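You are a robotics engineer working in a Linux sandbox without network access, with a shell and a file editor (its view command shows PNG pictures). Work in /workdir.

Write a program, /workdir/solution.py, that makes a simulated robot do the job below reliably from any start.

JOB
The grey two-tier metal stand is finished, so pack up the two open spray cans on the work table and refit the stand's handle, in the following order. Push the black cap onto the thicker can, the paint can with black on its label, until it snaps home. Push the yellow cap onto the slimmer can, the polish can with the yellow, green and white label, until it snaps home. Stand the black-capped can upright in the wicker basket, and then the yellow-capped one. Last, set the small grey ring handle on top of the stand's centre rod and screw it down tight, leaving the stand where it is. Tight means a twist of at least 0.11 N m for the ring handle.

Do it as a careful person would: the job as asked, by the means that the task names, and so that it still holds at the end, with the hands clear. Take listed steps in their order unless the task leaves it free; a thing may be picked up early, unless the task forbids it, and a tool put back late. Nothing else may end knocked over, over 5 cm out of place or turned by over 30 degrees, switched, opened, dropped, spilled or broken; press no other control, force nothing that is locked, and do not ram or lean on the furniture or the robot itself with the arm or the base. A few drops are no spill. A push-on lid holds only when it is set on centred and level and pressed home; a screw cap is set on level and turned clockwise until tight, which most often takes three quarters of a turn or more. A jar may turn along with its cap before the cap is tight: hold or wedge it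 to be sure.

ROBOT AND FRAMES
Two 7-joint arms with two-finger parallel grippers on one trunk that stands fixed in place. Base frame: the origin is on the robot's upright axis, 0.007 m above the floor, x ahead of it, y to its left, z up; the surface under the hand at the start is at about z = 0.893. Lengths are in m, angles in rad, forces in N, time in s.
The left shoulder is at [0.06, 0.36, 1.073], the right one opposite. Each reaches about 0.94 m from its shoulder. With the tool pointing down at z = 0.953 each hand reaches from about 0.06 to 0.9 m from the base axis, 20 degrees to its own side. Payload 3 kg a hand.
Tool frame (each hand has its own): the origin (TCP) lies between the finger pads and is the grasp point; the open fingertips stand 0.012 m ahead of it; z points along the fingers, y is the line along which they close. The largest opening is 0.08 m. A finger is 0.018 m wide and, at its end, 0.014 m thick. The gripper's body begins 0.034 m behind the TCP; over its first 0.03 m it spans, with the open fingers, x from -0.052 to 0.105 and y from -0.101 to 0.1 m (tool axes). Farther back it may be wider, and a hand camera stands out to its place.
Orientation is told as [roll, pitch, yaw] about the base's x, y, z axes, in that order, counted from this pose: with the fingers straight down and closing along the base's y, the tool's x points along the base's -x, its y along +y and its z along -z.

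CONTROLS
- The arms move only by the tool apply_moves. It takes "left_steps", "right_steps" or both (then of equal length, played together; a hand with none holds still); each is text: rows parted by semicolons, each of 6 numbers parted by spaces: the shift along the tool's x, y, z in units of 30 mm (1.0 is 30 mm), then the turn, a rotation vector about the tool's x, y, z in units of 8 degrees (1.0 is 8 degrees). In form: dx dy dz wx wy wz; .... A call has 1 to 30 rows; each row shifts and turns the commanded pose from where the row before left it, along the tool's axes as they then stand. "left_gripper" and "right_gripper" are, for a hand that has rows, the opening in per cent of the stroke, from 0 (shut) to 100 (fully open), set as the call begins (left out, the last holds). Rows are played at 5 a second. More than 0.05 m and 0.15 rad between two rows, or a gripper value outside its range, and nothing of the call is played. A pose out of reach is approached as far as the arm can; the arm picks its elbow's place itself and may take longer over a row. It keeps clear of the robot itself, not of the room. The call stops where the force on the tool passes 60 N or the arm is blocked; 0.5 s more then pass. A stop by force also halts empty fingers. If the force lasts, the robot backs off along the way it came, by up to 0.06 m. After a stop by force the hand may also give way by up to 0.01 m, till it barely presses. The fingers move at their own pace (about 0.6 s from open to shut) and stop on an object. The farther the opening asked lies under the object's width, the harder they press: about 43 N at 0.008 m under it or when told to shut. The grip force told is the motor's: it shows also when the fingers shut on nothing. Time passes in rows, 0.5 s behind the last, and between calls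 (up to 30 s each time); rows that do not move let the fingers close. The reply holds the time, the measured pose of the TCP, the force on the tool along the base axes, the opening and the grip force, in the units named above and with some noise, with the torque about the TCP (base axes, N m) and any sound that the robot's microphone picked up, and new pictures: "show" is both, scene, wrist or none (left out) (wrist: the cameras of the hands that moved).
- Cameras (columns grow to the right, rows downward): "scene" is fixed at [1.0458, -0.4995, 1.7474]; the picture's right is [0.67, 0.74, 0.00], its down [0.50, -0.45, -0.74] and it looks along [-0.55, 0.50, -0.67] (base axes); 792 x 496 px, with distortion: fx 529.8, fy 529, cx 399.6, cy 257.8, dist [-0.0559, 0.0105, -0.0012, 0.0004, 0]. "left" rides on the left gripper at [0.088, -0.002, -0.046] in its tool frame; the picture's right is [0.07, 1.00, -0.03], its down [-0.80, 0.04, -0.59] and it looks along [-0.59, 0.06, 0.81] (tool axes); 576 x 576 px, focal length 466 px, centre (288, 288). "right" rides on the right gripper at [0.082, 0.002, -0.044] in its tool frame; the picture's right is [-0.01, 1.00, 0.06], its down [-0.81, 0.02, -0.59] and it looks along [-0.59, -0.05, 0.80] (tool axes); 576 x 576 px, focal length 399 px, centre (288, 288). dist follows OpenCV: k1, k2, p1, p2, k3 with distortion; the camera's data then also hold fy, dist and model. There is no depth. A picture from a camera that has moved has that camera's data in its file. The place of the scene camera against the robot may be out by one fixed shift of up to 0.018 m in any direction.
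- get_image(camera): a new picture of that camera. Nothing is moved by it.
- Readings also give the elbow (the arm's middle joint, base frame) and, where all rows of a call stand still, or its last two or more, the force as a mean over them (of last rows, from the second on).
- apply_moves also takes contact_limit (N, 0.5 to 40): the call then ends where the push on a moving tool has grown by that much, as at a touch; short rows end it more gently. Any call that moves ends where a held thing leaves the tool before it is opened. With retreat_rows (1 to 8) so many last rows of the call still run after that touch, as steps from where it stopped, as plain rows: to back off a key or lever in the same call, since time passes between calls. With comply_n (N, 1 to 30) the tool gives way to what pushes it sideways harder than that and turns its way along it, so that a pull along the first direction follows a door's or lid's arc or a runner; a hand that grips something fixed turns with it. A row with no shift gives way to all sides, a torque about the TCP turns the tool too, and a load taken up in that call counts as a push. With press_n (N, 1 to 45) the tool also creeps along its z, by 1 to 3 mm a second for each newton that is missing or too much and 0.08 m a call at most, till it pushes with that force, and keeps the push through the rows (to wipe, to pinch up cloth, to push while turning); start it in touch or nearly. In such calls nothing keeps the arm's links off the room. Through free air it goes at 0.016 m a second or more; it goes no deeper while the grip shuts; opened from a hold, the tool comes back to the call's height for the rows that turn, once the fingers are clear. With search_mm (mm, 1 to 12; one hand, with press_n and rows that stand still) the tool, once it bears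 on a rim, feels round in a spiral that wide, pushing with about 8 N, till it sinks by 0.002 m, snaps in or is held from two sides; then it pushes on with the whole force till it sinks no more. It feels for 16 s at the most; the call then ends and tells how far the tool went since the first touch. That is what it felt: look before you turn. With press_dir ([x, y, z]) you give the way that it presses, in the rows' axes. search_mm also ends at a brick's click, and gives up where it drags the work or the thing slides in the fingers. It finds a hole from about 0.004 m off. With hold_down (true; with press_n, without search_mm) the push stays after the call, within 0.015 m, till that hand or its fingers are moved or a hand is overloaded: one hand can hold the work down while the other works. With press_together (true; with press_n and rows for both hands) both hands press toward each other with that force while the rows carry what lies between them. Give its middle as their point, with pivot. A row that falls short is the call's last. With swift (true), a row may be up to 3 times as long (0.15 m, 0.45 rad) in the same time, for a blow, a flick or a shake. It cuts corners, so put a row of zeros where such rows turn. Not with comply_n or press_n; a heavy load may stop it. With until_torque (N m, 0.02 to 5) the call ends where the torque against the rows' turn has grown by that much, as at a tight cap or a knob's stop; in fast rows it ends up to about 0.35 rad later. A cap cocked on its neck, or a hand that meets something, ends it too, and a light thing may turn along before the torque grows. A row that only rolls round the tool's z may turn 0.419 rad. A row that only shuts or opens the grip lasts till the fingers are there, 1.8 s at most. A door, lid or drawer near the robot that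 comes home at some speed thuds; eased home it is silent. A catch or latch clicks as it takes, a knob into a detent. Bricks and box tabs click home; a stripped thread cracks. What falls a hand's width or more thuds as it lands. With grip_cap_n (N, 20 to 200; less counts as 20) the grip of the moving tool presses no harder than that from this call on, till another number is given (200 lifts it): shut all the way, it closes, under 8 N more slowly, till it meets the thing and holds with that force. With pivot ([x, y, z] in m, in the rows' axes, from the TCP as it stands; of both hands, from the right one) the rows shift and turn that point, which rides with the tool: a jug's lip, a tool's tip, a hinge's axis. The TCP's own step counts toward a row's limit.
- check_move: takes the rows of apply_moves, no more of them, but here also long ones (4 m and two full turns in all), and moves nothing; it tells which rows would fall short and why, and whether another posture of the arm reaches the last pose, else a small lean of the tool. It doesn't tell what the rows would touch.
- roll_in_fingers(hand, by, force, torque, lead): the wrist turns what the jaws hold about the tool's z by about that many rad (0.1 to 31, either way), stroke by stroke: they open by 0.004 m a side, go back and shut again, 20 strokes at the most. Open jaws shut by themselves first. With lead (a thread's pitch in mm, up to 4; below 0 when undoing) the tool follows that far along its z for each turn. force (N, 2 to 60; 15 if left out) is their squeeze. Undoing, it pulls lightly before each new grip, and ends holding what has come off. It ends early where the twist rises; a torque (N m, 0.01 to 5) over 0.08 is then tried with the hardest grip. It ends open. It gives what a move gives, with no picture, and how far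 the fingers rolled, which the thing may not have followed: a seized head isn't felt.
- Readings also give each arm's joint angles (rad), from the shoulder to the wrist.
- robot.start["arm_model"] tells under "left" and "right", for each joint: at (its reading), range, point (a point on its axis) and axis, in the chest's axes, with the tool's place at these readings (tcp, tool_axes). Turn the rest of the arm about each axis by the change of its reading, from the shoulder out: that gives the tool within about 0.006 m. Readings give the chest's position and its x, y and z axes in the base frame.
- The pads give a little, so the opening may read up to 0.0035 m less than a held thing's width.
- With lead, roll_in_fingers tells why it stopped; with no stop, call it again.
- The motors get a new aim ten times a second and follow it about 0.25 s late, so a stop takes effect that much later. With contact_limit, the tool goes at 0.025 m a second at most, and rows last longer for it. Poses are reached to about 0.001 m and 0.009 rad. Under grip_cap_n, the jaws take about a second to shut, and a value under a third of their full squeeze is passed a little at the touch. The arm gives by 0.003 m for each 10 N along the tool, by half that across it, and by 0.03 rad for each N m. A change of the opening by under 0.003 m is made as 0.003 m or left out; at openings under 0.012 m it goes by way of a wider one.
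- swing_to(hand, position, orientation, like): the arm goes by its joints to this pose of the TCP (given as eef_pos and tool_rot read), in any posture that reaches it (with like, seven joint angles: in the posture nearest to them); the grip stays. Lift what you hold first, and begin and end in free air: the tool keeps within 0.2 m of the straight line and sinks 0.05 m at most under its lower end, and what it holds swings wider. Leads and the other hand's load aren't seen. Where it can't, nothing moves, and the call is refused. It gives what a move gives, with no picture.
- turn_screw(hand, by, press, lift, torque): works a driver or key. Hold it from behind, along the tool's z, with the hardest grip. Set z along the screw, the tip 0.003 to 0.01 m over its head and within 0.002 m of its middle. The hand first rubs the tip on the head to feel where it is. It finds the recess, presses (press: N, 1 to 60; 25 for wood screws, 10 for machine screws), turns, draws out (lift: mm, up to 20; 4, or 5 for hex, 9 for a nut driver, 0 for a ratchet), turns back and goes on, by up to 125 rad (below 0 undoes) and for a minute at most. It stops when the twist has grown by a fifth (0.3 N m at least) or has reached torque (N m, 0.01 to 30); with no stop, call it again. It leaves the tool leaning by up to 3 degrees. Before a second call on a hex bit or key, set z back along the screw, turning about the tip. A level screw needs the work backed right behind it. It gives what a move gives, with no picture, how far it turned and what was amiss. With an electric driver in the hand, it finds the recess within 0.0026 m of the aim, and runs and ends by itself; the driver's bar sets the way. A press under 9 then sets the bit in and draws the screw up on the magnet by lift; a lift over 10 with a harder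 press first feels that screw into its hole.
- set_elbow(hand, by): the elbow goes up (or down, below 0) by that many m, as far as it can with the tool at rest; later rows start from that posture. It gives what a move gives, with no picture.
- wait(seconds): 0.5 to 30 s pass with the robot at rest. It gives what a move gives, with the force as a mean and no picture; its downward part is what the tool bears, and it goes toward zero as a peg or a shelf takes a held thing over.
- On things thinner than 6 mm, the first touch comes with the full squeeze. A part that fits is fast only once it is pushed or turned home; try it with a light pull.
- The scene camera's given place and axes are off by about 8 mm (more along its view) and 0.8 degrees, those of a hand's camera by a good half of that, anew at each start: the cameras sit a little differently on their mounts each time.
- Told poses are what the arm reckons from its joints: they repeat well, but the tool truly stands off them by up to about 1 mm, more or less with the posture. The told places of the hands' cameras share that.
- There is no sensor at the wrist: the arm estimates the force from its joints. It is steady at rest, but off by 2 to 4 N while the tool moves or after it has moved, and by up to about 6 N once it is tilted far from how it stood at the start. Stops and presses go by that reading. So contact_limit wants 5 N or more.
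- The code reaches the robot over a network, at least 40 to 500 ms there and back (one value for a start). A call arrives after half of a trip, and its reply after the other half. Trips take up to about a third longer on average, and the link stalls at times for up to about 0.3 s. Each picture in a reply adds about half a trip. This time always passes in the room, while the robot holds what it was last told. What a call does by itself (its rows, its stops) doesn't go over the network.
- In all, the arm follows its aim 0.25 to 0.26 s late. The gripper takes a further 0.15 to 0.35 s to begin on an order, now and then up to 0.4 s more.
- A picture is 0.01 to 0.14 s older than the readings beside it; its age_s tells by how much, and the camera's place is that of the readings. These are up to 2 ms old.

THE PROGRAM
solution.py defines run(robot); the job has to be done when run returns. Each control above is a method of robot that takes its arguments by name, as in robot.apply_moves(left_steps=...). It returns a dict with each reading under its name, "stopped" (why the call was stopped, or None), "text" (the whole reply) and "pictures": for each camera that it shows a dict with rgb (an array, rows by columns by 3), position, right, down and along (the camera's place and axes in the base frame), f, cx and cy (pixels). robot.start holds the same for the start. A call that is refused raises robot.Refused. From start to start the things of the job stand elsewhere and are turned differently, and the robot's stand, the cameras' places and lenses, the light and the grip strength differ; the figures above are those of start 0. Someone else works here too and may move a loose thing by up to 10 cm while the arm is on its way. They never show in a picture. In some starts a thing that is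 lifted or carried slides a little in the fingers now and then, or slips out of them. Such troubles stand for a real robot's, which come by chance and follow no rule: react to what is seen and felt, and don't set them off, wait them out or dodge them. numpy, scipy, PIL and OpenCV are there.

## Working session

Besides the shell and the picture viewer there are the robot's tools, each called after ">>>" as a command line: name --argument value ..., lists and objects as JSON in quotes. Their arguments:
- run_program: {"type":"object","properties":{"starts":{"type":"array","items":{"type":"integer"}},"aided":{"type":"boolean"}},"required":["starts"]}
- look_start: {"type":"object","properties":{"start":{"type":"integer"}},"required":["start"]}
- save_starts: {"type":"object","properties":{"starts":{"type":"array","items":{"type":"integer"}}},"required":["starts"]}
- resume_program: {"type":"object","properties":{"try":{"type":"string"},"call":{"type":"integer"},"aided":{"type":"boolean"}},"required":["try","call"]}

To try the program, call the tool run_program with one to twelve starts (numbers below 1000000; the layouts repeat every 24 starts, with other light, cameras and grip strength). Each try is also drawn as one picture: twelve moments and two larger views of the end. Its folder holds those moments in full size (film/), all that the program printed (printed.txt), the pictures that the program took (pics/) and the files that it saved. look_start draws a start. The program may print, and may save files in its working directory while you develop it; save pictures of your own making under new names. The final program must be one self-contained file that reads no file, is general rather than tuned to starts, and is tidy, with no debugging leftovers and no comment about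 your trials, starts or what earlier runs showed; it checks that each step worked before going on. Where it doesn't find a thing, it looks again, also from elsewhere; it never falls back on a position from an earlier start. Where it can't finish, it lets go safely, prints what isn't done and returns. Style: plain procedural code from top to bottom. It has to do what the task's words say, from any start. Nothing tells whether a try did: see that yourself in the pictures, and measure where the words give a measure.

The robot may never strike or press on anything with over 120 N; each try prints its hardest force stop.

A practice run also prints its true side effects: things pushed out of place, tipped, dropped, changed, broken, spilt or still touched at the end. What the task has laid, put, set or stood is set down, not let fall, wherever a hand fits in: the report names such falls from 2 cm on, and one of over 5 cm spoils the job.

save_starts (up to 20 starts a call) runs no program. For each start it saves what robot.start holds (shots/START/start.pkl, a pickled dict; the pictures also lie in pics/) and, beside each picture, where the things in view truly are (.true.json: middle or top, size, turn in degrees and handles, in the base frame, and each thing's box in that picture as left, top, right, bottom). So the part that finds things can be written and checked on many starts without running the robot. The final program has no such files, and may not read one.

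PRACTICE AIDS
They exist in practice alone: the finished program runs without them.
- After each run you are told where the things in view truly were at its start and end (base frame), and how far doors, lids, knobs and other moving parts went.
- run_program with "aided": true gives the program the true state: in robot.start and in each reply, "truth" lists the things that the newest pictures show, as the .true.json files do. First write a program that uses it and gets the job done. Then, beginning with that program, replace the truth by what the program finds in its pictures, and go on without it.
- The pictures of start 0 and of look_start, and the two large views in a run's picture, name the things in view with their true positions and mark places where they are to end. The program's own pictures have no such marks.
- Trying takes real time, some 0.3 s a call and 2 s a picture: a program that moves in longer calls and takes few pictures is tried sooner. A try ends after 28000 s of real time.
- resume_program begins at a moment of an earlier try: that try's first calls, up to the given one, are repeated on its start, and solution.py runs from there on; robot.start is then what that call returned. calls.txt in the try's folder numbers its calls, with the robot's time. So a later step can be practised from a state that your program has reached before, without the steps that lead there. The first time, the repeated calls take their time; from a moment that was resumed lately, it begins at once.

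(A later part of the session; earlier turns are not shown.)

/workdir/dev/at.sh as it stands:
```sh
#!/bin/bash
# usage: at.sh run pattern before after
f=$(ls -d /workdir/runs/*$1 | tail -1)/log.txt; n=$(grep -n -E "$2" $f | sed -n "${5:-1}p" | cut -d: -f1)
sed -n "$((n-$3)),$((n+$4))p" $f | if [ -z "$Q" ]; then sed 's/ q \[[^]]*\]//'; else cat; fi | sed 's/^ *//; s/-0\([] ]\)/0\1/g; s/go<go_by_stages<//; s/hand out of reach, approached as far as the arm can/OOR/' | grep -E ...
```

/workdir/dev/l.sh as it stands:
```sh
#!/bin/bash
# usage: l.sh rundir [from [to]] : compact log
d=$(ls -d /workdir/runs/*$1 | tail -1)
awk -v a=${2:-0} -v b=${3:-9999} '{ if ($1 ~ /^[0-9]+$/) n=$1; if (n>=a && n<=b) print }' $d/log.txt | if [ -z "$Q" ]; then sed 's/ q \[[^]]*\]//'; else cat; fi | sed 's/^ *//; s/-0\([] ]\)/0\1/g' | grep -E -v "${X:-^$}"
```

>>> run_program --starts '[200,201,202,203,204,205,206,207,208,209,210,211]'

```text
start 200: the program ran to its end; ended at 717 s after 267 calls; force stops 0; side effects: none; picture: runs/059_start200/film.png
truly, at the start (base frame, m): spray can middle [0.748, -0.087, 0.989], turned 13.0 degrees; furniture polish can middle [0.86, 0.019, 1.005], turned -81.0 degrees; wicker basket top [0.68, -0.476, 0.933], turned 103.0 degrees; two-tier stand middle [0.557, 0.446, 1.055], turned 10.0 degrees
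truly, at the end (base frame, m): spray can middle [0.686, -0.393, 1.009], turned -79.0 degrees; furniture polish can middle [0.669, -0.511, 1.036], turned -62.0 degrees; wicker basket top [0.68, -0.476, 0.933], turned 103.0 degrees; two-tier stand middle [0.558, 0.448, 1.055], turned 7.0 degrees; ring handle middle [0.558, 0.448, 1.24], turned -34.0 degrees; lid middle [0.671, -0.502, 1.13], turned 56.0 degrees

start 201: the program ran to its end; ended at 1024 s after 446 calls; force stops 0; side effects: none; picture: runs/059_start201/film.png
truly, at the start (base frame, m): spray can middle [0.719, -0.046, 0.987], turned -61.0 degrees; furniture polish can middle [0.877, -0.024, 0.992], turned 141.0 degrees; wicker basket top [0.705, -0.486, 0.925], turned 72.0 degrees; two-tier stand middle [0.468, 0.389, 1.047], turned -176.0 degrees; lid middle [0.531, -0.071, 0.923], turned 144.0 degrees
truly, at the end (base frame, m): spray can middle [0.77, -0.431, 1.006], turned -105.0 degrees; furniture polish can middle [0.639, -0.545, 1.029], turned -171.0 degrees; wicker basket top [0.705, -0.486, 0.925], turned 72.0 degrees; two-tier stand middle [0.476, 0.392, 1.047], turned -174.0 degrees; ring handle middle [0.476, 0.392, 1.233], turned -26.0 degrees; lid middle [0.645, -0.539, 1.117], turned 58.0 degrees
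Trying again, since the black capped can slipped out of the fingers.
Trying again, since the ring slipped out of the fingers.
Trying again, since the ring slipped out of the fingers.
Trying again, since the ring slipped out of the fingers.
Trying again, since the ring slipped out of the fingers.

start 202: the program ran to its end; ended at 850 s after 296 calls; force stops 0; side effects: none; picture: runs/059_start202/film.png
truly, at the start (base frame, m): spray can middle [0.961, -0.26, 1.004], turned 100.0 degrees; furniture polish can middle [0.936, -0.027, 1.015], turned 84.0 degrees; wicker basket top [0.679, -0.32, 0.917], turned -174.0 degrees; two-tier stand middle [0.699, 0.31, 1.06], turned -168.0 degrees; lid middle [0.604, -0.102, 0.937], turned 95.0 degrees; wicker basket middle [0.679, -0.32, 0.97], turned -174.0 degrees
truly, at the end (base frame, m): spray can middle [0.592, -0.299, 1.011], turned 64.0 degrees; furniture polish can middle [0.771, -0.346, 1.022], turned 21.0 degrees; wicker basket top [0.679, -0.32, 0.917], turned -174.0 degrees; two-tier stand middle [0.695, 0.309, 1.06], turned -174.0 degrees; ring handle middle [0.695, 0.309, 1.245], turned -49.0 degrees; lid middle [0.592, -0.299, 1.099], turned 81.0 degrees

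start 203: the program ran to its end; ended at 743 s after 293 calls; force stops 0; side effects: none; picture: runs/059_start203/film.png
truly, at the start (base frame, m): spray can middle [0.688, -0.026, 0.988], turned -14.0 degrees; furniture polish can middle [0.93, 0.052, 1.002], turned -57.0 degrees; wicker basket top [0.728, -0.499, 0.929], turned 82.0 degrees; two-tier stand middle [0.652, 0.438, 1.052], turned 101.0 degrees
truly, at the end (base frame, m): spray can middle [0.782, -0.433, 1.006], turned -39.0 degrees; furniture polish can middle [0.678, -0.583, 1.039], turned -2.0 degrees; wicker basket top [0.728, -0.499, 0.929], turned 82.0 degrees; two-tier stand middle [0.649, 0.44, 1.052], turned 105.0 degrees; ring handle middle [0.649, 0.44, 1.238], turned -32.0 degrees

start 204: the program ran to its end; ended at 735 s after 324 calls; force stops 0; side effects: none; picture: runs/059_start204/film.png
truly, at the start (base frame, m): spray can middle [0.882, -0.222, 0.976], turned 12.0 degrees; furniture polish can middle [0.687, 0.07, 0.989], turned 179.0 degrees; wicker basket top [0.58, -0.586, 0.916], turned 73.0 degrees; two-tier stand middle [0.687, 0.245, 1.041], turned -9.0 degrees
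truly, at the end (base frame, m): spray can middle [0.64, -0.534, 0.994], turned -36.0 degrees; furniture polish can middle [0.557, -0.599, 1.018], turned 169.0 degrees; wicker basket top [0.58, -0.586, 0.916], turned 73.0 degrees; two-tier stand middle [0.688, 0.246, 1.041], turned -10.0 degrees; lid middle [0.563, -0.593, 1.11], turned 87.0 degrees; ring handle middle [0.688, 0.246, 1.226], turned 133.0 degrees
Trying again, since the ring slipped out of the fingers.

start 205: the program ran to its end; ended at 1084 s after 433 calls; force stops 0; side effects: none; picture: runs/059_start205/film.png
truly, at the start (base frame, m): spray can middle [0.896, 0.044, 0.992], turned -4.0 degrees; furniture polish can middle [0.71, 0.105, 0.992], turned -115.0 degrees; wicker basket top [0.647, -0.562, 0.922], turned 77.0 degrees; two-tier stand middle [0.632, 0.359, 1.045], turned -2.0 degrees
truly, at the end (base frame, m): spray can middle [0.708, -0.503, 1.01], turned -77.0 degrees; furniture polish can middle [0.594, -0.633, 1.028], turned 97.0 degrees; wicker basket top [0.647, -0.562, 0.922], turned 77.0 degrees; two-tier stand middle [0.637, 0.36, 1.045], turned -2.0 degrees; ring handle middle [0.637, 0.36, 1.231], turned -38.0 degrees; lid middle [0.6, -0.626, 1.119], turned -85.0 degrees
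Trying again, since the black cap has come loose.
Trying again, since the black capped can is not where it should be.
Trying again, since the black cap has come off its can.
Trying again, since the black cap slipped out of the fingers.
Trying again, since the yellow capped can slipped out of the fingers.

start 206: the program ran to its end; ended at 684 s after 267 calls; force stops 0; side effects: none; picture: runs/059_start206/film.png
truly, at the start (base frame, m): spray can middle [0.972, -0.248, 0.986], turned -48.0 degrees; furniture polish can middle [0.809, 0.014, 0.997], turned 105.0 degrees; wicker basket top [0.62, -0.65, 0.924], turned 86.0 degrees; two-tier stand middle [0.643, 0.297, 1.047], turned -5.0 degrees; ring handle middle [0.512, 0.097, 0.903], turned 96.0 degrees; lid middle [0.599, 0.005, 0.924], turned 104.0 degrees
truly, at the end (base frame, m): spray can middle [0.669, -0.587, 1.005], turned -41.0 degrees; furniture polish can middle [0.604, -0.675, 1.028], turned 74.0 degrees; wicker basket top [0.62, -0.65, 0.924], turned 86.0 degrees; two-tier stand middle [0.642, 0.297, 1.047], turned -5.0 degrees; ring handle middle [0.642, 0.297, 1.232], turned -42.0 degrees

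start 207: the program ran to its end; ended at 880 s after 385 calls; force stops 0; side effects: none; picture: runs/059_start207/film.png
truly, at the start (base frame, m): spray can middle [0.596, -0.018, 0.98], turned 128.0 degrees; furniture polish can middle [0.835, 0.024, 0.996], turned -20.0 degrees; wicker basket top [0.548, -0.359, 0.901], turned 179.0 degrees; two-tier stand middle [0.532, 0.328, 1.042], turned 90.0 degrees; wicker basket middle [0.548, -0.359, 0.962], turned 179.0 degrees; lid middle [0.517, -0.135, 0.918], turned 32.0 degrees
truly, at the end (base frame, m): spray can middle [0.483, -0.395, 0.989], turned 36.0 degrees; furniture polish can middle [0.582, -0.333, 1.005], turned 163.0 degrees; wicker basket top [0.547, -0.366, 0.901], turned 177.0 degrees; two-tier stand middle [0.532, 0.329, 1.042], turned 91.0 degrees; ring handle middle [0.532, 0.329, 1.227], turned -33.0 degrees; lid middle [0.483, -0.395, 1.072], turned -60.0 degrees; lid middle [0.582, -0.333, 1.103], turned -114.0 degrees
Trying again, since the black cap slipped out of the fingers.
Trying again, since the yellow capped can slipped out of the fingers.
Trying again, since the ring slipped out of the fingers.

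start 208: the program ran to its end; ended at 625 s after 285 calls; force stops 0; side effects: none; picture: runs/059_start208/film.png
truly, at the start (base frame, m): spray can middle [0.865, -0.4, 0.989], turned 24.0 degrees; furniture polish can middle [0.89, -0.173, 0.998], turned -63.0 degrees; wicker basket top [0.6, -0.398, 0.91], turned 173.0 degrees; two-tier stand middle [0.628, 0.316, 1.052], turned 9.0 degrees
truly, at the end (base frame, m): spray can middle [0.498, -0.434, 0.998], turned -67.0 degrees; furniture polish can middle [0.627, -0.441, 1.006], turned -148.0 degrees; two-tier stand middle [0.631, 0.316, 1.052], turned 6.0 degrees; ring handle middle [0.631, 0.316, 1.237], turned -44.0 degrees; lid middle [0.498, -0.434, 1.08], turned 37.0 degrees; lid middle [0.627, -0.441, 1.097], turned 119.0 degrees

start 209: the program ran to its end; ended at 703 s after 304 calls; force stops 0; side effects: none; picture: runs/059_start209/film.png
truly, at the start (base frame, m): spray can middle [0.778, -0.07, 0.99], turned 27.0 degrees; furniture polish can middle [0.876, -0.051, 0.989], turned -123.0 degrees; wicker basket top [0.604, -0.358, 0.903], turned 177.0 degrees; two-tier stand middle [0.529, 0.373, 1.045], turned -179.0 degrees
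truly, at the end (base frame, m): spray can middle [0.685, -0.383, 0.998], turned 30.0 degrees; furniture polish can middle [0.569, -0.396, 0.997], turned -63.0 degrees; wicker basket top [0.604, -0.359, 0.903], turned 177.0 degrees; two-tier stand middle [0.533, 0.375, 1.045], turned -179.0 degrees; ring handle middle [0.533, 0.375, 1.231], turned -33.0 degrees; lid middle [0.569, -0.396, 1.085], turned 51.0 degrees

start 210: the program ran to its end; ended at 673 s after 296 calls; force stops 0; side effects: none; picture: runs/059_start210/film.png
truly, at the start (base frame, m): spray can middle [0.616, -0.03, 0.981], turned 170.0 degrees; furniture polish can middle [0.896, -0.128, 0.994], turned 82.0 degrees; wicker basket top [0.603, -0.574, 0.921], turned 95.0 degrees; two-tier stand middle [0.591, 0.302, 1.045], turned 98.0 degrees
truly, at the end (base frame, m): spray can middle [0.639, -0.496, 0.999], turned 80.0 degrees; furniture polish can middle [0.59, -0.603, 1.023], turned 82.0 degrees; wicker basket top [0.603, -0.574, 0.921], turned 95.0 degrees; two-tier stand middle [0.598, 0.303, 1.045], turned 103.0 degrees; ring handle middle [0.598, 0.303, 1.231], turned -34.0 degrees; lid middle [0.593, -0.595, 1.116], turned -171.0 degrees; lid middle [0.642, -0.489, 1.079], turned -6.0 degrees

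start 211: the program ran to its end; ended at 753 s after 272 calls; force stops 0; side effects: none; picture: runs/059_start211/film.png
truly, at the start (base frame, m): spray can middle [0.861, -0.071, 0.991], turned -73.0 degrees; furniture polish can middle [0.641, -0.046, 1.0], turned -175.0 degrees; wicker basket top [0.554, -0.305, 0.909], turned -179.0 degrees; two-tier stand middle [0.473, 0.412, 1.051], turned -87.0 degrees; wicker basket middle [0.554, -0.305, 0.966], turned -179.0 degrees; lid middle [0.497, -0.074, 0.927], turned 122.0 degrees
truly, at the end (base frame, m): spray can middle [0.646, -0.339, 0.999], turned 31.0 degrees; furniture polish can middle [0.521, -0.325, 1.008], turned -148.0 degrees; two-tier stand middle [0.481, 0.415, 1.051], turned -88.0 degrees; ring handle middle [0.481, 0.415, 1.236], turned -28.0 degrees; lid middle [0.521, -0.325, 1.101], turned 84.0 degrees; lid middle [0.646, -0.339, 1.083], turned 136.0 degrees
```

```bash
cd /workdir && X='look_round' dev/at.sh 059_start205 "come loose" 32 4 | cut -c1-200; echo; dev/l.sh 059_start201 | grep "left the tool" | cut -c1-160; cat parts/70_cans.py | sed -n 1,110p
```

```text
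remember: yellow capped can [710 106 897] m0.84 s0.967  
81 t214 look<set_cap_on<cap_can l [717 100 1174] [0 5 -41] F [1 -1 0] Tz-0.10 w80.0
remember: yellow capped can [710 106 897] m0.92 s0.967  
82 t216 set_fingers<snap_cap<cap_can l [717 100 1174] [0 5 -41] F [1 0 0] Tz-0.11 w0.0
84 t218 travel l [710 105 1141] [0 0 -43] F [2 -1 1] Tz-0.05 w0.0
85 t219 touch_down<snap_cap<cap_can l [711 106 1133] [0 0 -44] F [2 -1 0] Tz0.00 w0.0
86 t221 touch_down<snap_cap<cap_can l [711 106 1122] [0 0 -44] F [1 -2 2] Tz-0.15 w0.0 STOP 8 (left hand): touch
87 t224 press<snap_cap<cap_can l [711 106 1120] [0 -1 -44] F [-1 0 24] Tz-0.07 w0.0 heard: snap
88 t226 snap_cap<cap_can l [712 105 1149] [0 0 -44] F [2 -1 0] Tz-0.05 w0.0
89 t227 set_fingers<snap_cap<cap_can l [712 105 1149] [0 0 -44] F [2 -1 0] Tz-0.05 w79.6
91 t231 travel l [340 414 1397] [0 0 0] F [2 -1 0] Tz-0.12 w79.6
93 t238 travel r [592 -473 1303] [0 9 -50] F [1 0 -1] Tz0.02 w79.6
94 t239 travel r [588 -490 1306] [-2 9 -56] F [1 0 0] Tz0.07 w79.6
95 t240 look<measure_basket<check_basket r [588 -490 1306] [-2 9 -56] F [1 0 0] Tz0.07 w79.6
97 t247 travel r [667 -472 1284] [-7 20 109] F [0 -2 0] Tz0.20 w79.6
98 t251 travel r [692 -466 1277] [17 25 165] F [-1 -2 1] Tz0.29 w79.6
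99 t252 look<measure_basket<check_basket r [692 -466 1277] [16 25 165] F [0 -2 1] Tz0.29 w79.6
101 t256 travel r [677 -599 1308] [-8 16 121] F [1 0 0] Tz0.21 w79.6
102 t257 look<measure_basket<check_basket r [677 -598 1308] [-8 16 121] F [1 1 0] Tz0.12 w79.6
104 t261 travel r [577 -589 1325] [-8 10 30] F [0 -1 -1] Tz0.07 w79.6
105 t262 look<measure_basket<check_basket r [577 -589 1325] [-8 10 30] F [0 -1 -1] Tz0.07 w79.6
remember: basket [647 -561 915] m1.00 s0.998  
take black capped can r c3.4 t-84 r c3.8 t-84
107 t270 travel r [737 -209 1080] [30 72 -33] F [1 0 2] Tz-0.20 w79.6
108 t272 travel r [756 -163 1050] [-1 84 -65] F [6 0 0] Tz0.33 w79.6
109 t272 look<take<take r [756 -163 1050] [-1 84 -65] F [5 0 0] Tz0.31 w79.6
remember: black capped can [719 -79 897] m0.66 s1.077  
110 t274 go<take<take r [751 -148 1050] [2 84 -64] F [4 -1 -2] Tz0.07 w79.6
111 t277 take<take<set_in_basket r [722 -85 1042] [0 84 -65] F [3 0 -1] Tz0.08 w79.6
112 t279 set_fingers<take<take r [722 -84 1042] [0 84 -66] F [3 -1 -1] Tz0.00 w70.4
113 t280 go<take<take r [719 -87 1056] [0 84 -66] F [3 1 -5] Tz0.04 w70.4
115 t287 travel r [708 -500 1162] [2 76 -132] F [3 -2 2] Tz0.50 w69.0 heard: pop
PRINT Trying again, since the black cap has come loose.
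117 t297 travel r [743 -242 1162] [4 -5 -63] F [-1 -2 -1] Tz0.10 w69.0
118 t298 travel r [745 -229 1015] [0 -6 -60] F [1 0 -2] Tz0.16 w69.0
119 t300 touch_down<set_down<put_aside r [744 -231 997] [0 -6 -60] F [0 -1 -2] Tz0.09 w69.0 STOP 3 (right hand): touch
120 t301 check_load<touch_down<set_down r [744 -230 997] [0 -6 -60] F [2 0 0] Tz0.10 w69.0

136 t316 go<go_by_stages<travel r [634 51 1156] [0 78 -104] F [0 -1 1] Tz-0.12 w0.0 STOP 4 (right hand): the held thing left the tool
250 t616 go<go_by_stages<travel r [543 142 930] [0 0 97] F [-2 0 -1] Tz0.04 w0.0 STOP 7 (right hand): the held thing left the tool
278 t673 go<go_by_stages<travel r [552 -51 1097] [1 -45 89] F [0 -1 1] Tz-0.10 w0.0 heard: thud STOP 14 (right hand): the held thing left the tool
301 t719 go<go_by_stages<travel r [505 -56 1026] [20 -18 40] F [0 0 -1] Tz-0.15 w0.0 STOP 16 (right hand): the held thing left the tool
329 t768 go<go_by_stages<travel l [541 -47 930] [0 0 -130] F [-2 0 -1] Tz0.06 w0.0 STOP 5 (left hand): the held thing left the tool
# ---------------------------------------------------------------- the cans

def seated_cap(colour):
    """The cap as it sits on its can."""
    can = known(colour + " can")
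    rise_to_seat = SHAPES[colour + " capped can"]["height"] - SHAPES[colour + " cap"]["height"]
    return dict(make_thing(colour + " cap", to_base(can, UP * rise_to_seat), can["axes"], can["scale"]), hover=0.07)


def capping_plans(colour):
    """Plans to bring the cap over its can; one that lies on its side is turned upright on the way."""
    cap = known(colour + " cap")
    tilts = (0, 15, 30, -30, -45, -60) if posture(cap) else (-105, -90, -75, -60, -45, 45, 60, 75, 90, 105)
    return grip_plans(axis_grips(cap, tilts, 0.45), spun(cap), spun(seated_cap(colour)), met=(colour + " can",))


def packing_plans(can, gone=()):
    return grip_plans(side_grips(can), spun(can), basket_places(can), ("right",), gone)


def plans_ahead(colour):
    """The plans for packing a can that has no cap yet, provided that it is easy to cap where it stands."""
    plans, can = capping_plans(colour), dict(known(colour + " can"), name=colour + " capped can")
    if not cheap(plans, 2.2):
        return []
    gone = (colour + " can", "black cap", "yellow cap", "black capped can")
    return plans if floor_rise(can["position"]) else packing_plans(can, gone)


def fetch_cap(colour):
    """Take the cap, first bringing its can or something in the way to a better place if need be; gives the hand."""
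    turn_up(colour + " can")
    turn_up(colour + " cap", 0)
    make_room(lambda: plans_ahead(colour), colour + " can", 3.8)
    return take(colour + " cap", make_room(lambda: capping_plans(colour), colour + " cap"))


def set_cap_on(colour):
    """Set the cap loosely on its can."""
    hand = holder(colour + " cap") or fetch_cap(colour)
    hover(hand, spun(seated_cap(colour)), colour + " can")
    views = watch(hand, seated_cap(colour)["position"], (0.3, 0.38, 0.46, 0.56), (0.3, 0.6))
    measure_load(hand, views)
    confirm(colour + " can", views)
    at = tool_for(STATE["held"][hand], spun_like(seated_cap(colour), held_thing(hand)))
    go(hand, shifted(at, UP * 0.04), step=0.01)
    if not touch_down(hand, at, 0.007):
        rise(hand, 0.06)
        raise RuntimeError("the %s cap did not go onto its can" % colour)
    del STATE["held"][hand]
    let_go(hand)
    remember(dict(WORLD["things"].pop(colour + " can"), name=colour + " capped can"))
    confirm(colour + " capped can", look(hand))


def press(hand, force, rows, **options):
    return play({hand: rows}, press_n=force, press_dir=(-UP @ pose(hand)[1]).tolist(), **options)


def fingertip_grips(can):
    """How a capped can lies under shut fingers whose lowest edge rests on the middle of its cap."""
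    alone, grips = make_thing(can["name"], np.zeros(3), scale=can["scale"]), []
    for tilt in np.radians((0, 15, 30, -30, -45, -60)):
        axes = oriented([0, -tilt, 0], 0.0)
        tip = np.array([0.007 * np.sign(tilt), 0, 0.012])
        grips.append(dict(in_frame(alone, (UP * size_of(can, "height") - axes @ tip, axes)), opening=0.0))
    return grips


def snap_cap(colour):
    """Push on the cap with shut fingers till it snaps home."""
    turn_up(colour + " capped can")
    can = known(colour + " capped can")
    plans = [(cost + np.linalg.norm(pose(hand)[0] - at[0]), hand, at) for hand in HANDS for grip in fingertip_grips(can)
             for cost, at, _ in ways_to_hold(hand, grip, spun(can), all_but(can["name"]))[:3]]
    if not plans:
        raise RuntimeError("no hand can get at the %s cap" % colour)
    plans.sort(key=lambda plan: plan[0])
    hand = plans[0][1]
    ways = [at for _, side, at in plans if side == hand]
    if margins(hand, ways[:1], hand_balls(0.0), [])[0][0] < 0.06:
        park(other_hand(hand))
    set_fingers(hand, 0.0)
    at = ways[travel(hand, [[shifted(at, UP * 0.02), at] for at in ways])]
    touched = touch_down(hand, at, 0.01)
    for force in (25, 45):
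        if touched and colour + " cap" not in STATE["done"]:
            press(hand, force, still(10))
    if touched and colour + " cap" not in STATE["done"]:
        move(hand, shifted(pose(hand), -UP * 0.002), step=0.0005)
    move(hand, shifted(pose(hand), UP * 0.045), step=0.005)
    set_fingers(hand, WIDE_OPEN)
    if colour + " cap" not in STATE["done"]:
        lose(can["name"])
        raise RuntimeError("the %s cap did not snap home" % colour)


def cap_can(colour):
    if not any(colour + " capped can" in WORLD[kind] for kind in ("things", "lost")):
        set_cap_on(colour)
    if colour + " cap" not in STATE["done"]:
        snap_cap(colour)


def basket_places(can):
    """How a can may be set on the basket's floor, if need be leaning a little to keep the wrist off the rim.

    A basket that is propped on something keeps its seat if it is loaded on the diagonal through its lowest corner.
    """
    basket, radius, places = known("basket"), size_of(can, "radius"), []
```

```bash
cd /workdir && cat dev/scr.sh; dev/scr.sh 059 3 | cut -c1-150; for d in runs/059_*; do echo $d $(grep -c "heard: snap" <(dev/l.sh $(basename $d))) $(dev/l.sh $(basename $d) | grep -o "heard: [a-z, ]*" | sort | uniq -c | tr '\n' ' '); done
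```

```text
#!/bin/bash
for d in /workdir/runs/$1*; do echo "${d##*_start}: $(grep -E 'press<screw_by' $d/log.txt | sed -E 's/.*l \[[^]]*\] \[([^ ]*) ([^ ]*) ([^]]*)\] F \[([^ ]*) ([^ ]*) ([^]]*)\] Tz([^ ]*) w[0-9.]* q [^]]*\](.*)/\3\8/; s/ .*torque.*/S/; s/ hard.*//' | tail -${2:-16} | tr '\n' ' ')"; done
200: 55S 55 55S 
201: 63S 63 63S 
202: 41S 41 40S 
203: 57S 57 57S 
204: 42S 42 42S 
205: 52S 52 52S 
206: 47S 47 47S 
207: 56S 56 56S 
208: 45S 45 45S 
209: 58S 58 58S 
210: 57S 57 57S 
211: 62S 62 62S 
runs/059_start200 2 2 heard: snap
runs/059_start201 2 2 heard: snap 1 heard: thud
runs/059_start202 2 2 heard: snap
runs/059_start203 2 2 heard: snap
runs/059_start204 2 1 heard: snap 1 heard: snap 1 heard: thud
runs/059_start205 3 1 heard: pop 3 heard: snap 1 heard: thud 1 heard: thud, thud
runs/059_start206 2 2 heard: snap
runs/059_start207 2 2 heard: snap 1 heard: thud 1 heard: thud
runs/059_start208 2 2 heard: snap
runs/059_start209 2 2 heard: snap
runs/059_start210 2 2 heard: snap
runs/059_start211 2 1 heard: snap 1 heard: snap
```

View /workdir/runs/059_start205/film.png

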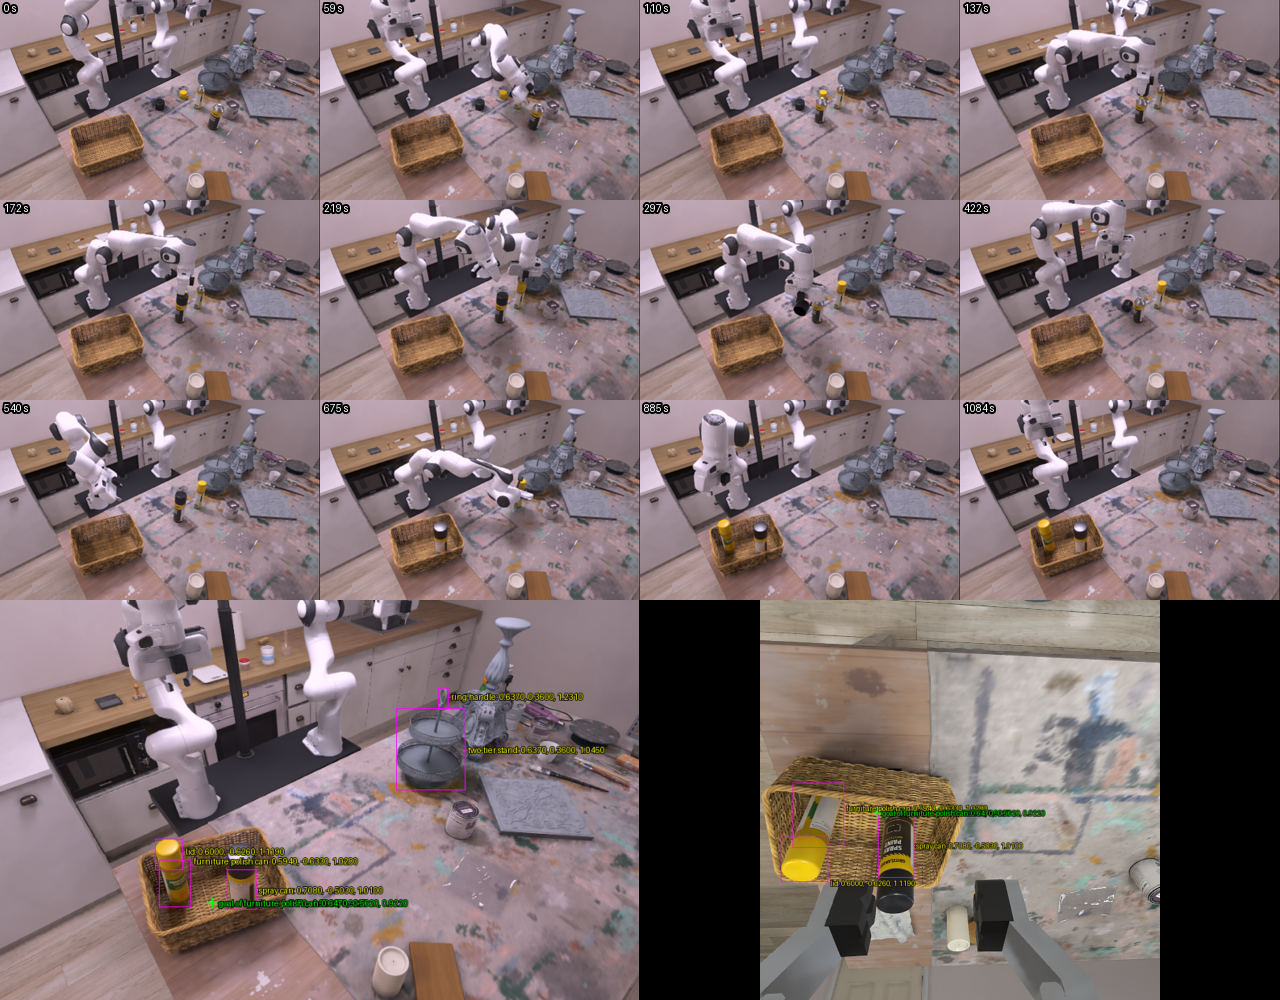

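```bash
cd /workdir && cat parts/10_camera.py parts/40_move.py
```

```text
import contextlib
import itertools
import re

import cv2
import numpy as np
from scipy import ndimage
from scipy.optimize import least_squares
from scipy.spatial.transform import Rotation

HANDS = ("left", "right")
UP = np.array([0.0, 0.0, 1.0])
DOWNWARD = np.diag([-1.0, 1.0, -1.0])

# What the program has found out so far; "table" starts as the rough height that the job names.
WORLD = {"table": 0.9, "bare": None, "errors": {hand: np.zeros(13) for hand in HANDS}, "grey": {},
         "things": {}, "lost": {}}
# The robot, its last readings, its arm model, each camera's pose in its tool's frame, what each hand holds, the poses
# that a hand failed to get to, the basket as it stood before anything fell, and the parts of the job that are done.
STATE = {"robot": None, "reading": None, "model": None, "mount": {}, "held": {}, "missed": [], "unshaken": None,
         "done": set()}


# ---------------------------------------------------------------- geometry

def unit(vector):
    vector = np.asarray(vector, float)
    return vector / np.maximum(np.linalg.norm(vector, axis=-1, keepdims=True), 1e-12)


def turn(vector):
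    """Rotation matrix of a rotation vector."""
    return cv2.Rodrigues(np.asarray(vector, float))[0]


def turn_between(start, end):
    """Rotation vector, in base axes, that takes one orientation to another."""
    return Rotation.from_matrix(end @ start.T).as_rotvec()


def frame(z, x):
    """Axes with the given z, and x as near to the given one as it can be."""
    z = unit(z)
    y = unit(np.cross(z, x))
    return np.column_stack([np.cross(y, z), y, z])


def heading(angle):
    return np.array([np.cos(angle), np.sin(angle), 0.0])


def bearing(vector):
    return np.arctan2(vector[1], vector[0])


def wrap(angle):
    return (angle + np.pi) % (2 * np.pi) - np.pi


# ---------------------------------------------------------------- arm model

def arm_chain(hand, joints):
    """Points on and directions of the seven joint axes, and the tool's pose, at these joint angles."""
    model, reading = STATE["model"][hand], STATE["reading"]
    axes, shift = np.array(reading["chest axes"]).T, np.array(reading["chest position"])
    points, directions = [], []
    for point, axis, angle in zip(model["point"], model["axis"], joints - model["at"]):
        points.append(axes @ point + shift)
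        directions.append(axes @ axis)
        axes = axes @ turn(axis * angle)
        shift = points[-1] - axes @ point
    return np.array(points), np.array(directions), axes @ model["tcp"] + shift, axes @ model["tool_axes"].T


def joint_error(chain, offsets, position):
    """Shift and turn that small offsets of the joints give to a place on the hand."""
    return offsets @ np.cross(chain[1], position - chain[0]), turn(offsets @ chain[1])


def read(hand, name):
    return np.array(STATE["reading"][hand + "_" + name])


def told_pose(hand):
    return read(hand, "eef_pos"), Rotation.from_euler("xyz", read(hand, "tool_rot")).as_matrix() @ DOWNWARD


def pose(hand):
    """The tool's position and axes, put right by the joint offsets that the cameras have shown."""
    position, axes = told_pose(hand)
    shift, twist = joint_error(arm_chain(hand, read(hand, "joint angles")), WORLD["errors"][hand][6:], position)
    return position + shift, twist @ axes


# ---------------------------------------------------------------- cameras

def blur(image, width):
    return cv2.GaussianBlur(image.astype(np.float32), (0, 0), width)


def disc(radius):
    return cv2.getStructuringElement(cv2.MORPH_ELLIPSE, (2 * radius + 1,) * 2)


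def wicker_hull(tones):
    """The convex hull of the largest patch that is rough and warm like wicker."""
    rough = blur(np.abs(tones[..., 0] - blur(tones[..., 0], 2)), 2)
    wicker = ((rough > 0.018) & (tones[..., 1] > 0.2) & (tones[..., 1] < 0.9)).astype(np.uint8)
    for operation, radius in ((cv2.MORPH_CLOSE, 3), (cv2.MORPH_OPEN, 2)):
        wicker = cv2.morphologyEx(wicker, operation, disc(radius))
    wicker = cv2.morphologyEx(ndimage.binary_fill_holes(wicker).astype(np.uint8), cv2.MORPH_OPEN, disc(18))
    patches = cv2.findContours(wicker, cv2.RETR_EXTERNAL, cv2.CHAIN_APPROX_SIMPLE)[0]
    hull = np.zeros_like(wicker)
    if patches:
        cv2.fillConvexPoly(hull, cv2.convexHull(max(patches, key=cv2.contourArea)), 1)
    return hull


def tones_of(hand, rgb):
    """Four images: brightness, warmth and greenness against the camera's usual grey, and where wicker shows."""
    red, green, blue = cv2.split(np.log(blur(rgb, 0.8) + 15))
    tones = np.dstack([(red + green + blue) / 3, blur(red - blue, 0.7), blur(green - (red + blue) / 2, 0.7)])
    tones -= WORLD["grey"].setdefault(hand, np.percentile(tones[::8, ::8], 40, axis=(0, 1)))
    return np.dstack([tones, blur(wicker_hull(tones), 2)])


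def make_view(hand, picture):
    """A hand camera's picture with the images that the finders work on."""
    return place_camera({
        "hand": hand, "rgb": picture["rgb"], "tones": tones_of(hand, picture["rgb"]), "f": picture["f"],
        "centre": np.array([picture["cx"], picture["cy"]]) - 0.5, "tool": told_pose(hand),
        "opening": read(hand, "width"), "chain": arm_chain(hand, read(hand, "joint angles")),
        "told": (np.array(picture["position"]), np.column_stack([picture[k] for k in ("right", "down", "along")]))})


def true_camera(view, errors):
    """The camera's pose, given the shift and turn on its mount and the offsets of the arm's joints."""
    position, axes = view["told"]
    shift, twist = joint_error(view["chain"], errors[6:], position)
    return position + axes @ errors[:3] + shift, twist @ axes @ turn(errors[3:6])


def place_camera(view):
    """Set the view's camera pose, and its mask "open" of the pixels that the fingers don't cover."""
    view["position"], view["axes"] = true_camera(view, WORLD["errors"][view["hand"]])
    view["open"] = np.ones(view["rgb"].shape[:2], np.float32)
    for side in (-1, 1):
        finger = [(x, side * (view["opening"] / 2 + y), z) for x in (-0.011, 0.011)
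                  for y, z in ((-0.001, 0.014), (0.017, 0.014), (-0.001, -0.03), (0.03, -0.03))]
        cover(view, view["tool"][0] + np.array(finger) @ view["tool"][1].T)
    return view


def cover(view, points):
    cv2.fillConvexPoly(view["open"], cv2.convexHull(np.round(project(view, points)).astype(np.int32)), 0.0)


def project(view, points):
    local = (points - view["position"]) @ view["axes"]
    pixels = view["f"] * local[..., :2] / np.maximum(local[..., 2:], 1e-4) + view["centre"]
    return np.clip(pixels, -5000, 5000)


def sample(image, pixels):
    """Image values at pixel positions of any shape; zero outside the picture."""
    grid = pixels.reshape(-1, pixels.shape[-2] if pixels.ndim > 1 else 1, 2).astype(np.float32)
    return cv2.remap(image, grid, None, cv2.INTER_LINEAR).reshape(pixels.shape[:-1] + image.shape[2:])


def level_grid(low, high, step, z):
    x, y = np.meshgrid(np.arange(low[0], high[0], step), np.arange(low[1], high[1], step))
    return np.dstack([x, y, np.full_like(x, z)])


def table_texture(view, grid):
    """The view laid flat on the table, and how finely it resolves each place (0 where it does not see it)."""
    pixels = project(view, grid)
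    flat = np.log(sample(blur(view["rgb"], 0.8), pixels) + 10)
    flat = cv2.GaussianBlur(flat, (0, 0), 1) - cv2.GaussianBlur(flat, (0, 0), 5)
    sight = view["position"] - grid
    distance = np.linalg.norm(sight, axis=2)
    steep = sight[..., 2] / distance
    seen = cv2.erode(((sample(view["open"], pixels) > 0.99) & (steep > 0.5)).astype(np.uint8), np.ones((33, 33)))
    return flat, seen * steep / distance


def match_table(views, search):
    """Pairs of views and of rays that meet at one spot of the table's pattern, with weights and the spots."""
    step, half = 0.002, 12
    grid = level_grid((0.25, -0.8), (1.25, 0.7), step, WORLD["table"])
    flats, fineness = zip(*[table_texture(view, grid) for view in views])
    fineness, wide, matches = np.array(fineness), half + search, []
    for row in range(wide, grid.shape[0] - wide, 18):
        for column in range(wide, grid.shape[1] - wide, 18):
            order = [k for k in np.argsort(-fineness[:, row, column]) if fineness[k, row, column] > 0]
            for k in order[1:]:
                patch = flats[order[0]][row - half:row + half + 1, column - half:column + half + 1]
                area = flats[k][row - wide:row + wide + 1, column - wide:column + wide + 1]
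                likeness = cv2.matchTemplate(area, patch, cv2.TM_CCOEFF_NORMED)
                _, peak, _, (u, v) = cv2.minMaxLoc(likeness)
                if peak < 0.8 or min(u, v) == 0 or max(u, v) == 2 * search:
                    continue
                near = likeness[v - 1:v + 2, u - 1:u + 2].astype(float)
                mixed = (near[0, 2] + near[2, 0] - near[0, 0] - near[2, 2]) / 4
                bend = np.array([[2 * peak - near[1, 0] - near[1, 2], mixed], [mixed, 2 * peak - near[0, 1] - near[2, 1]]])
                if np.linalg.eigvalsh(bend)[0] < 0.02:
                    continue
                shift = np.linalg.solve(bend, [near[1, 2] - near[1, 0], near[2, 1] - near[0, 1]]) / 2
                spot = grid[row, column] + np.append(shift + [u - search, v - search], 0) * step
                rays = [(point - views[j]["position"]) @ views[j]["axes"]
                        for j, point in ((order[0], grid[row, column]), (k, spot))]
                matches.append(((order[0], k), rays, np.linalg.cholesky(bend / 0.15).T, spot))
    return [np.array(part) for part in zip(*matches)]


def table_misfit(guess, views, pairs, rays, weights):
    """How far apart matched rays meet the table (mm), followed by a pull of all errors toward zero."""
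    errors = dict(zip(HANDS, guess[1:].reshape(2, 13)))
    positions, axes = map(np.array, zip(*[true_camera(view, errors[view["hand"]]) for view in views]))
    along = np.einsum("npij,npj->npi", axes[pairs], rays)
    spots = positions[pairs] + along * (guess[0] - positions[pairs][..., 2:]) / along[..., 2:]
    apart = np.einsum("nij,nj->ni", weights, spots[:, 0, :2] - spots[:, 1, :2])
    usual = np.tile([0.003, 0.003, 0.007] + [0.006] * 3 + [0.001] * 7, 2)
    return np.append(apart.ravel() / 0.001, np.repeat(guess[1:] / usual / 5, 25))


def calibrate(views):
    """Find the table's height and the errors of the cameras' told places from the table's pattern."""
    for search in (14, 5):
        matches = match_table(views, search)
        if not matches or len(matches[0]) < 60:
            return False
        guess = np.concatenate([[WORLD["table"]]] + [WORLD["errors"][hand] for hand in HANDS])
        best = least_squares(table_misfit, guess, loss="cauchy", x_scale=0.005, xtol=1e-4,
                             args=(views, *matches[:3])).x
        WORLD["table"], WORLD["errors"] = best[0], dict(zip(HANDS, best[1:].reshape(2, 13)))
        for view in views:
            place_camera(view)
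    WORLD["bare"] = matches[3]
    return True


# ---------------------------------------------------------------- moving

def act(control, **arguments):
    """Call one of the robot's controls, and note from its sounds whether a cap has snapped on or popped off."""
    STATE["reading"] = getattr(STATE["robot"], control)(**arguments)
    sounds = re.findall("snap|pop", " ".join(re.findall("heard:(.*)", STATE["reading"]["text"])))
    if sounds:
        tool = pose("left" if "left_steps" in arguments else arguments.get("hand", "right"))[0]
        things = [*WORLD["things"].values(), *WORLD["lost"].values(), *map(held_thing, STATE["held"])]
        can = min(things, key=lambda thing: np.linalg.norm(middle_of(thing) - tool) + 9 * ("can" not in thing["name"]))
        part = {can["name"].split()[0] + " cap"}
        STATE["done"] = STATE["done"] | part if sounds[-1] == "snap" else STATE["done"] - part
    return STATE["reading"]


def row_between(start, end):
    return np.append((end[0] - start[0]) @ start[1] / 0.03, turn_between(start[1], end[1]) @ start[1] / np.radians(8))


def poses_through(hand, stops, step, sweep):
    """The hand's way from where it is through these poses, in steps."""
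    poses = [pose(hand)]
    for stop in stops:
        poses += between(hand, poses[-1], stop, step, sweep)
    return poses


def rows_through(hand, stops, step, sweep):
    poses = poses_through(hand, stops, step, sweep)
    return [row_between(start, end) for start, end in zip(poses, poses[1:])]


def still(count):
    return [np.zeros(6)] * count


def play(rows, **options):
    """Play rows for one or both hands, in as many calls as it takes, up to the first stop."""
    length = max(len(some) for some in rows.values())
    for first in range(0, length, 30):
        steps = {hand + "_steps": "; ".join(" ".join("%.5f" % value for value in row)
                                            for row in (some + still(length - len(some)))[first:first + 30])
                 for hand, some in rows.items()}
        if act("apply_moves", **steps, **options)["stopped"]:
            break
    return STATE["reading"]


def move(hand, *stops, step=0.035, sweep=0.13, **options):
    return play({hand: rows_through(hand, stops, step, sweep)}, **options)


def shifted(at, shift):
    return at[0] + shift, at[1]


def backed(at, distance):
    return shifted(at, -distance * at[1][:, 2])


def set_fingers(hand, opening):
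    """Open or shut the fingers and wait for them; gives the opening that they reach."""
    play({hand: still(1)}, **{hand + "_gripper": min(100.0, 100 * opening / 0.08)})
    return read(hand, "width")


def in_frame(thing, at):
    """A thing as it lies in a frame with this pose."""
    return dict(thing, position=(thing["position"] - at[0]) @ at[1], axes=at[1].T @ thing["axes"])


def from_frame(thing, at):
    return dict(thing, position=at[0] + at[1] @ thing["position"], axes=at[1] @ thing["axes"])


def tool_for(held, goal):
    """The tool's pose that brings a thing, as it lies in the hand, to the pose of goal."""
    axes = goal["axes"] @ held["axes"].T
    return goal["position"] - axes @ held["position"], axes


def holder(name):
    return next((hand for hand, load in STATE["held"].items() if load["name"] == name), None)


def held_thing(hand):
    return from_frame(STATE["held"][hand], pose(hand))


def loaded_hand(hand):
    load = [thing_balls(STATE["held"][hand])] if hand in STATE["held"] else []
    return np.vstack([hand_balls(read(hand, "width"))] + load)


def slack(hand):
    """How far the hand's load could slide down and still be held."""
    return thing_balls(held_thing(hand))[:, 2].max() - pose(hand)[0][2] if hand in STATE["held"] else 0.0


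def check_load(hand):
    """Give up the step if what the hand held is gone."""
    if hand in STATE["held"]:
        if STATE["reading"]["stopped"]:
            act("wait", seconds=0.5)
        if read(hand, "width") < 0.5 * STATE["held"][hand]["width"]:
            thing = held_thing(hand)
            del STATE["held"][hand]
            WORLD["lost"][thing["name"]] = thing
            STATE["unshaken"] = STATE["unshaken"] or WORLD["things"].get("basket")
            set_fingers(hand, thing["opening"])
            raise RuntimeError("the %s slipped out of the fingers" % thing["name"])


def go(hand, *stops, **options):
    """Move through free air, and give up the step unless the hand arrives with its load."""
    stopped = move(hand, *stops, **options)["stopped"]
    for side in HANDS:
        check_load(side)
    position, axes = pose(hand)
    if stopped or np.linalg.norm(position - stops[-1][0]) > 0.012 or np.sum(axes * stops[-1][1]) < 1 + 2 * np.cos(0.08):
        STATE["missed"].append((hand, stops[-1]))
        raise RuntimeError("the %s hand did not reach its place" % hand)


def in_reach(hand, stops):
    """Whether the arm itself says that it can follow these poses."""
    rows = rows_through(hand, stops, 0.3, 0.5)
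    text = "; ".join(" ".join("%.5f" % value for value in row) for row in rows[:30])
    return "fall short" not in STATE["robot"].check_move(**{hand + "_steps": text})["text"]


def raise_elbow(hand):
    """Bring the elbow back up if it has drifted to one side."""
    if np.linalg.norm(read(hand, "elbow") - arm_shape(hand, [pose(hand)])[0][0, :2, :3].mean(axis=0)) > 0.06:
        act("set_elbow", hand=hand, by=0.1)


def go_by_stages(hand, stops, step):
    """Go through these poses, with halts to raise the elbow wherever it could drift against something."""
    poses, first = poses_through(hand, stops, step, 0.12), 1
    sideways = heading(bearing(stops[-1][0] - shoulder(hand)) + np.pi / 2)
    elbows = np.hstack([arm_shape(hand, poses, UP + side * sideways)[0][:, :2] for side in (-1.5, -0.7, 0.7, 1.5)])
    for halt in range(6, len(poses) - 2, 5):
        if ball_gaps(elbows[halt:halt + 7]).min() < 0.03:
            go(hand, *poses[first:halt], step=step + 0.005, sweep=0.14)
            raise_elbow(hand)
            first = halt
    go(hand, *poses[first:], step=step + 0.005, sweep=0.14)


def check_posture(hand, poses):
    """Give up the step unless the arm, as it has come to stand or with its elbow raised, is clear at these poses."""
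    for room in (0.015, 0.005, 0.0):
        balls = arm_as_it_is(hand, poses)
        if ball_gaps(balls).min() > max(np.linalg.norm(wrist_place(hand) - balls[0, 3, :3]) - 0.06, room):
            return
        act("set_elbow", hand=hand, by=0.1)
    STATE["missed"].append((hand, poses[-1]))
    raise RuntimeError("the %s arm has got into an awkward posture" % hand)


def rise(hand, height):
    """Go straight up by this much, or as far as the arm and the things over the hand allow."""
    poses = [shifted(pose(hand), UP * part) for part in np.linspace(0, height, 12)]
    gaps, spares = margins(hand, poses, loaded_hand(hand), all_but())
    free = np.logical_and.accumulate((gaps > min(gaps[0] - 0.002, 0.01)) & (spares >= min(spares[0], 0)))
    move(hand, poses[free.sum() - 1], step=0.015)
    check_load(hand)


def safe_end(hand, stops, goal):
    """The end of a route, raised so far over the goal that the load can't have slid down that far on the way."""
    level = min(max(position[2] for position, _ in stops + [pose(hand)]), goal[0][2] + slack(hand))
    return shifted(stops[-1], UP * max(level - stops[-1][0][2], 0))


def travel(hand, choices):
    """Go round all obstacles to the first of the choices that can be reached, and tell which it was.

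    A choice is a list of poses: the hand goes to the first, and must be able to go on through the rest.
    A hand that finds no way goes up a little, to where it has more room for the next try.
    """
    room, step = (max(0.035, slack(hand)), 0.03) if hand in STATE["held"] else (0.06, 0.04)
    raise_elbow(hand)
    for index, poses in enumerate(choices[:8]):
        stops = route(hand, pose(hand), poses[0], loaded_hand(hand), room)
        if stops and len(poses) > 1 and hand in STATE["held"]:
            stops[-1] = safe_end(hand, stops, poses[-1])
        if stops and in_reach(hand, stops + poses[1:]):
            go_by_stages(hand, stops, step)
            if len(poses) > 1:
                check_posture(hand, poses)
            return index
    STATE["missed"] += [(hand, poses[0]) for poses in choices[:1]]
    if choices and pose(hand)[0][2] < WORLD["table"] + 0.35:
        rise(hand, 0.03 if hand in STATE["held"] else 0.12)
    raise RuntimeError("the %s hand finds no free way" % hand)
```

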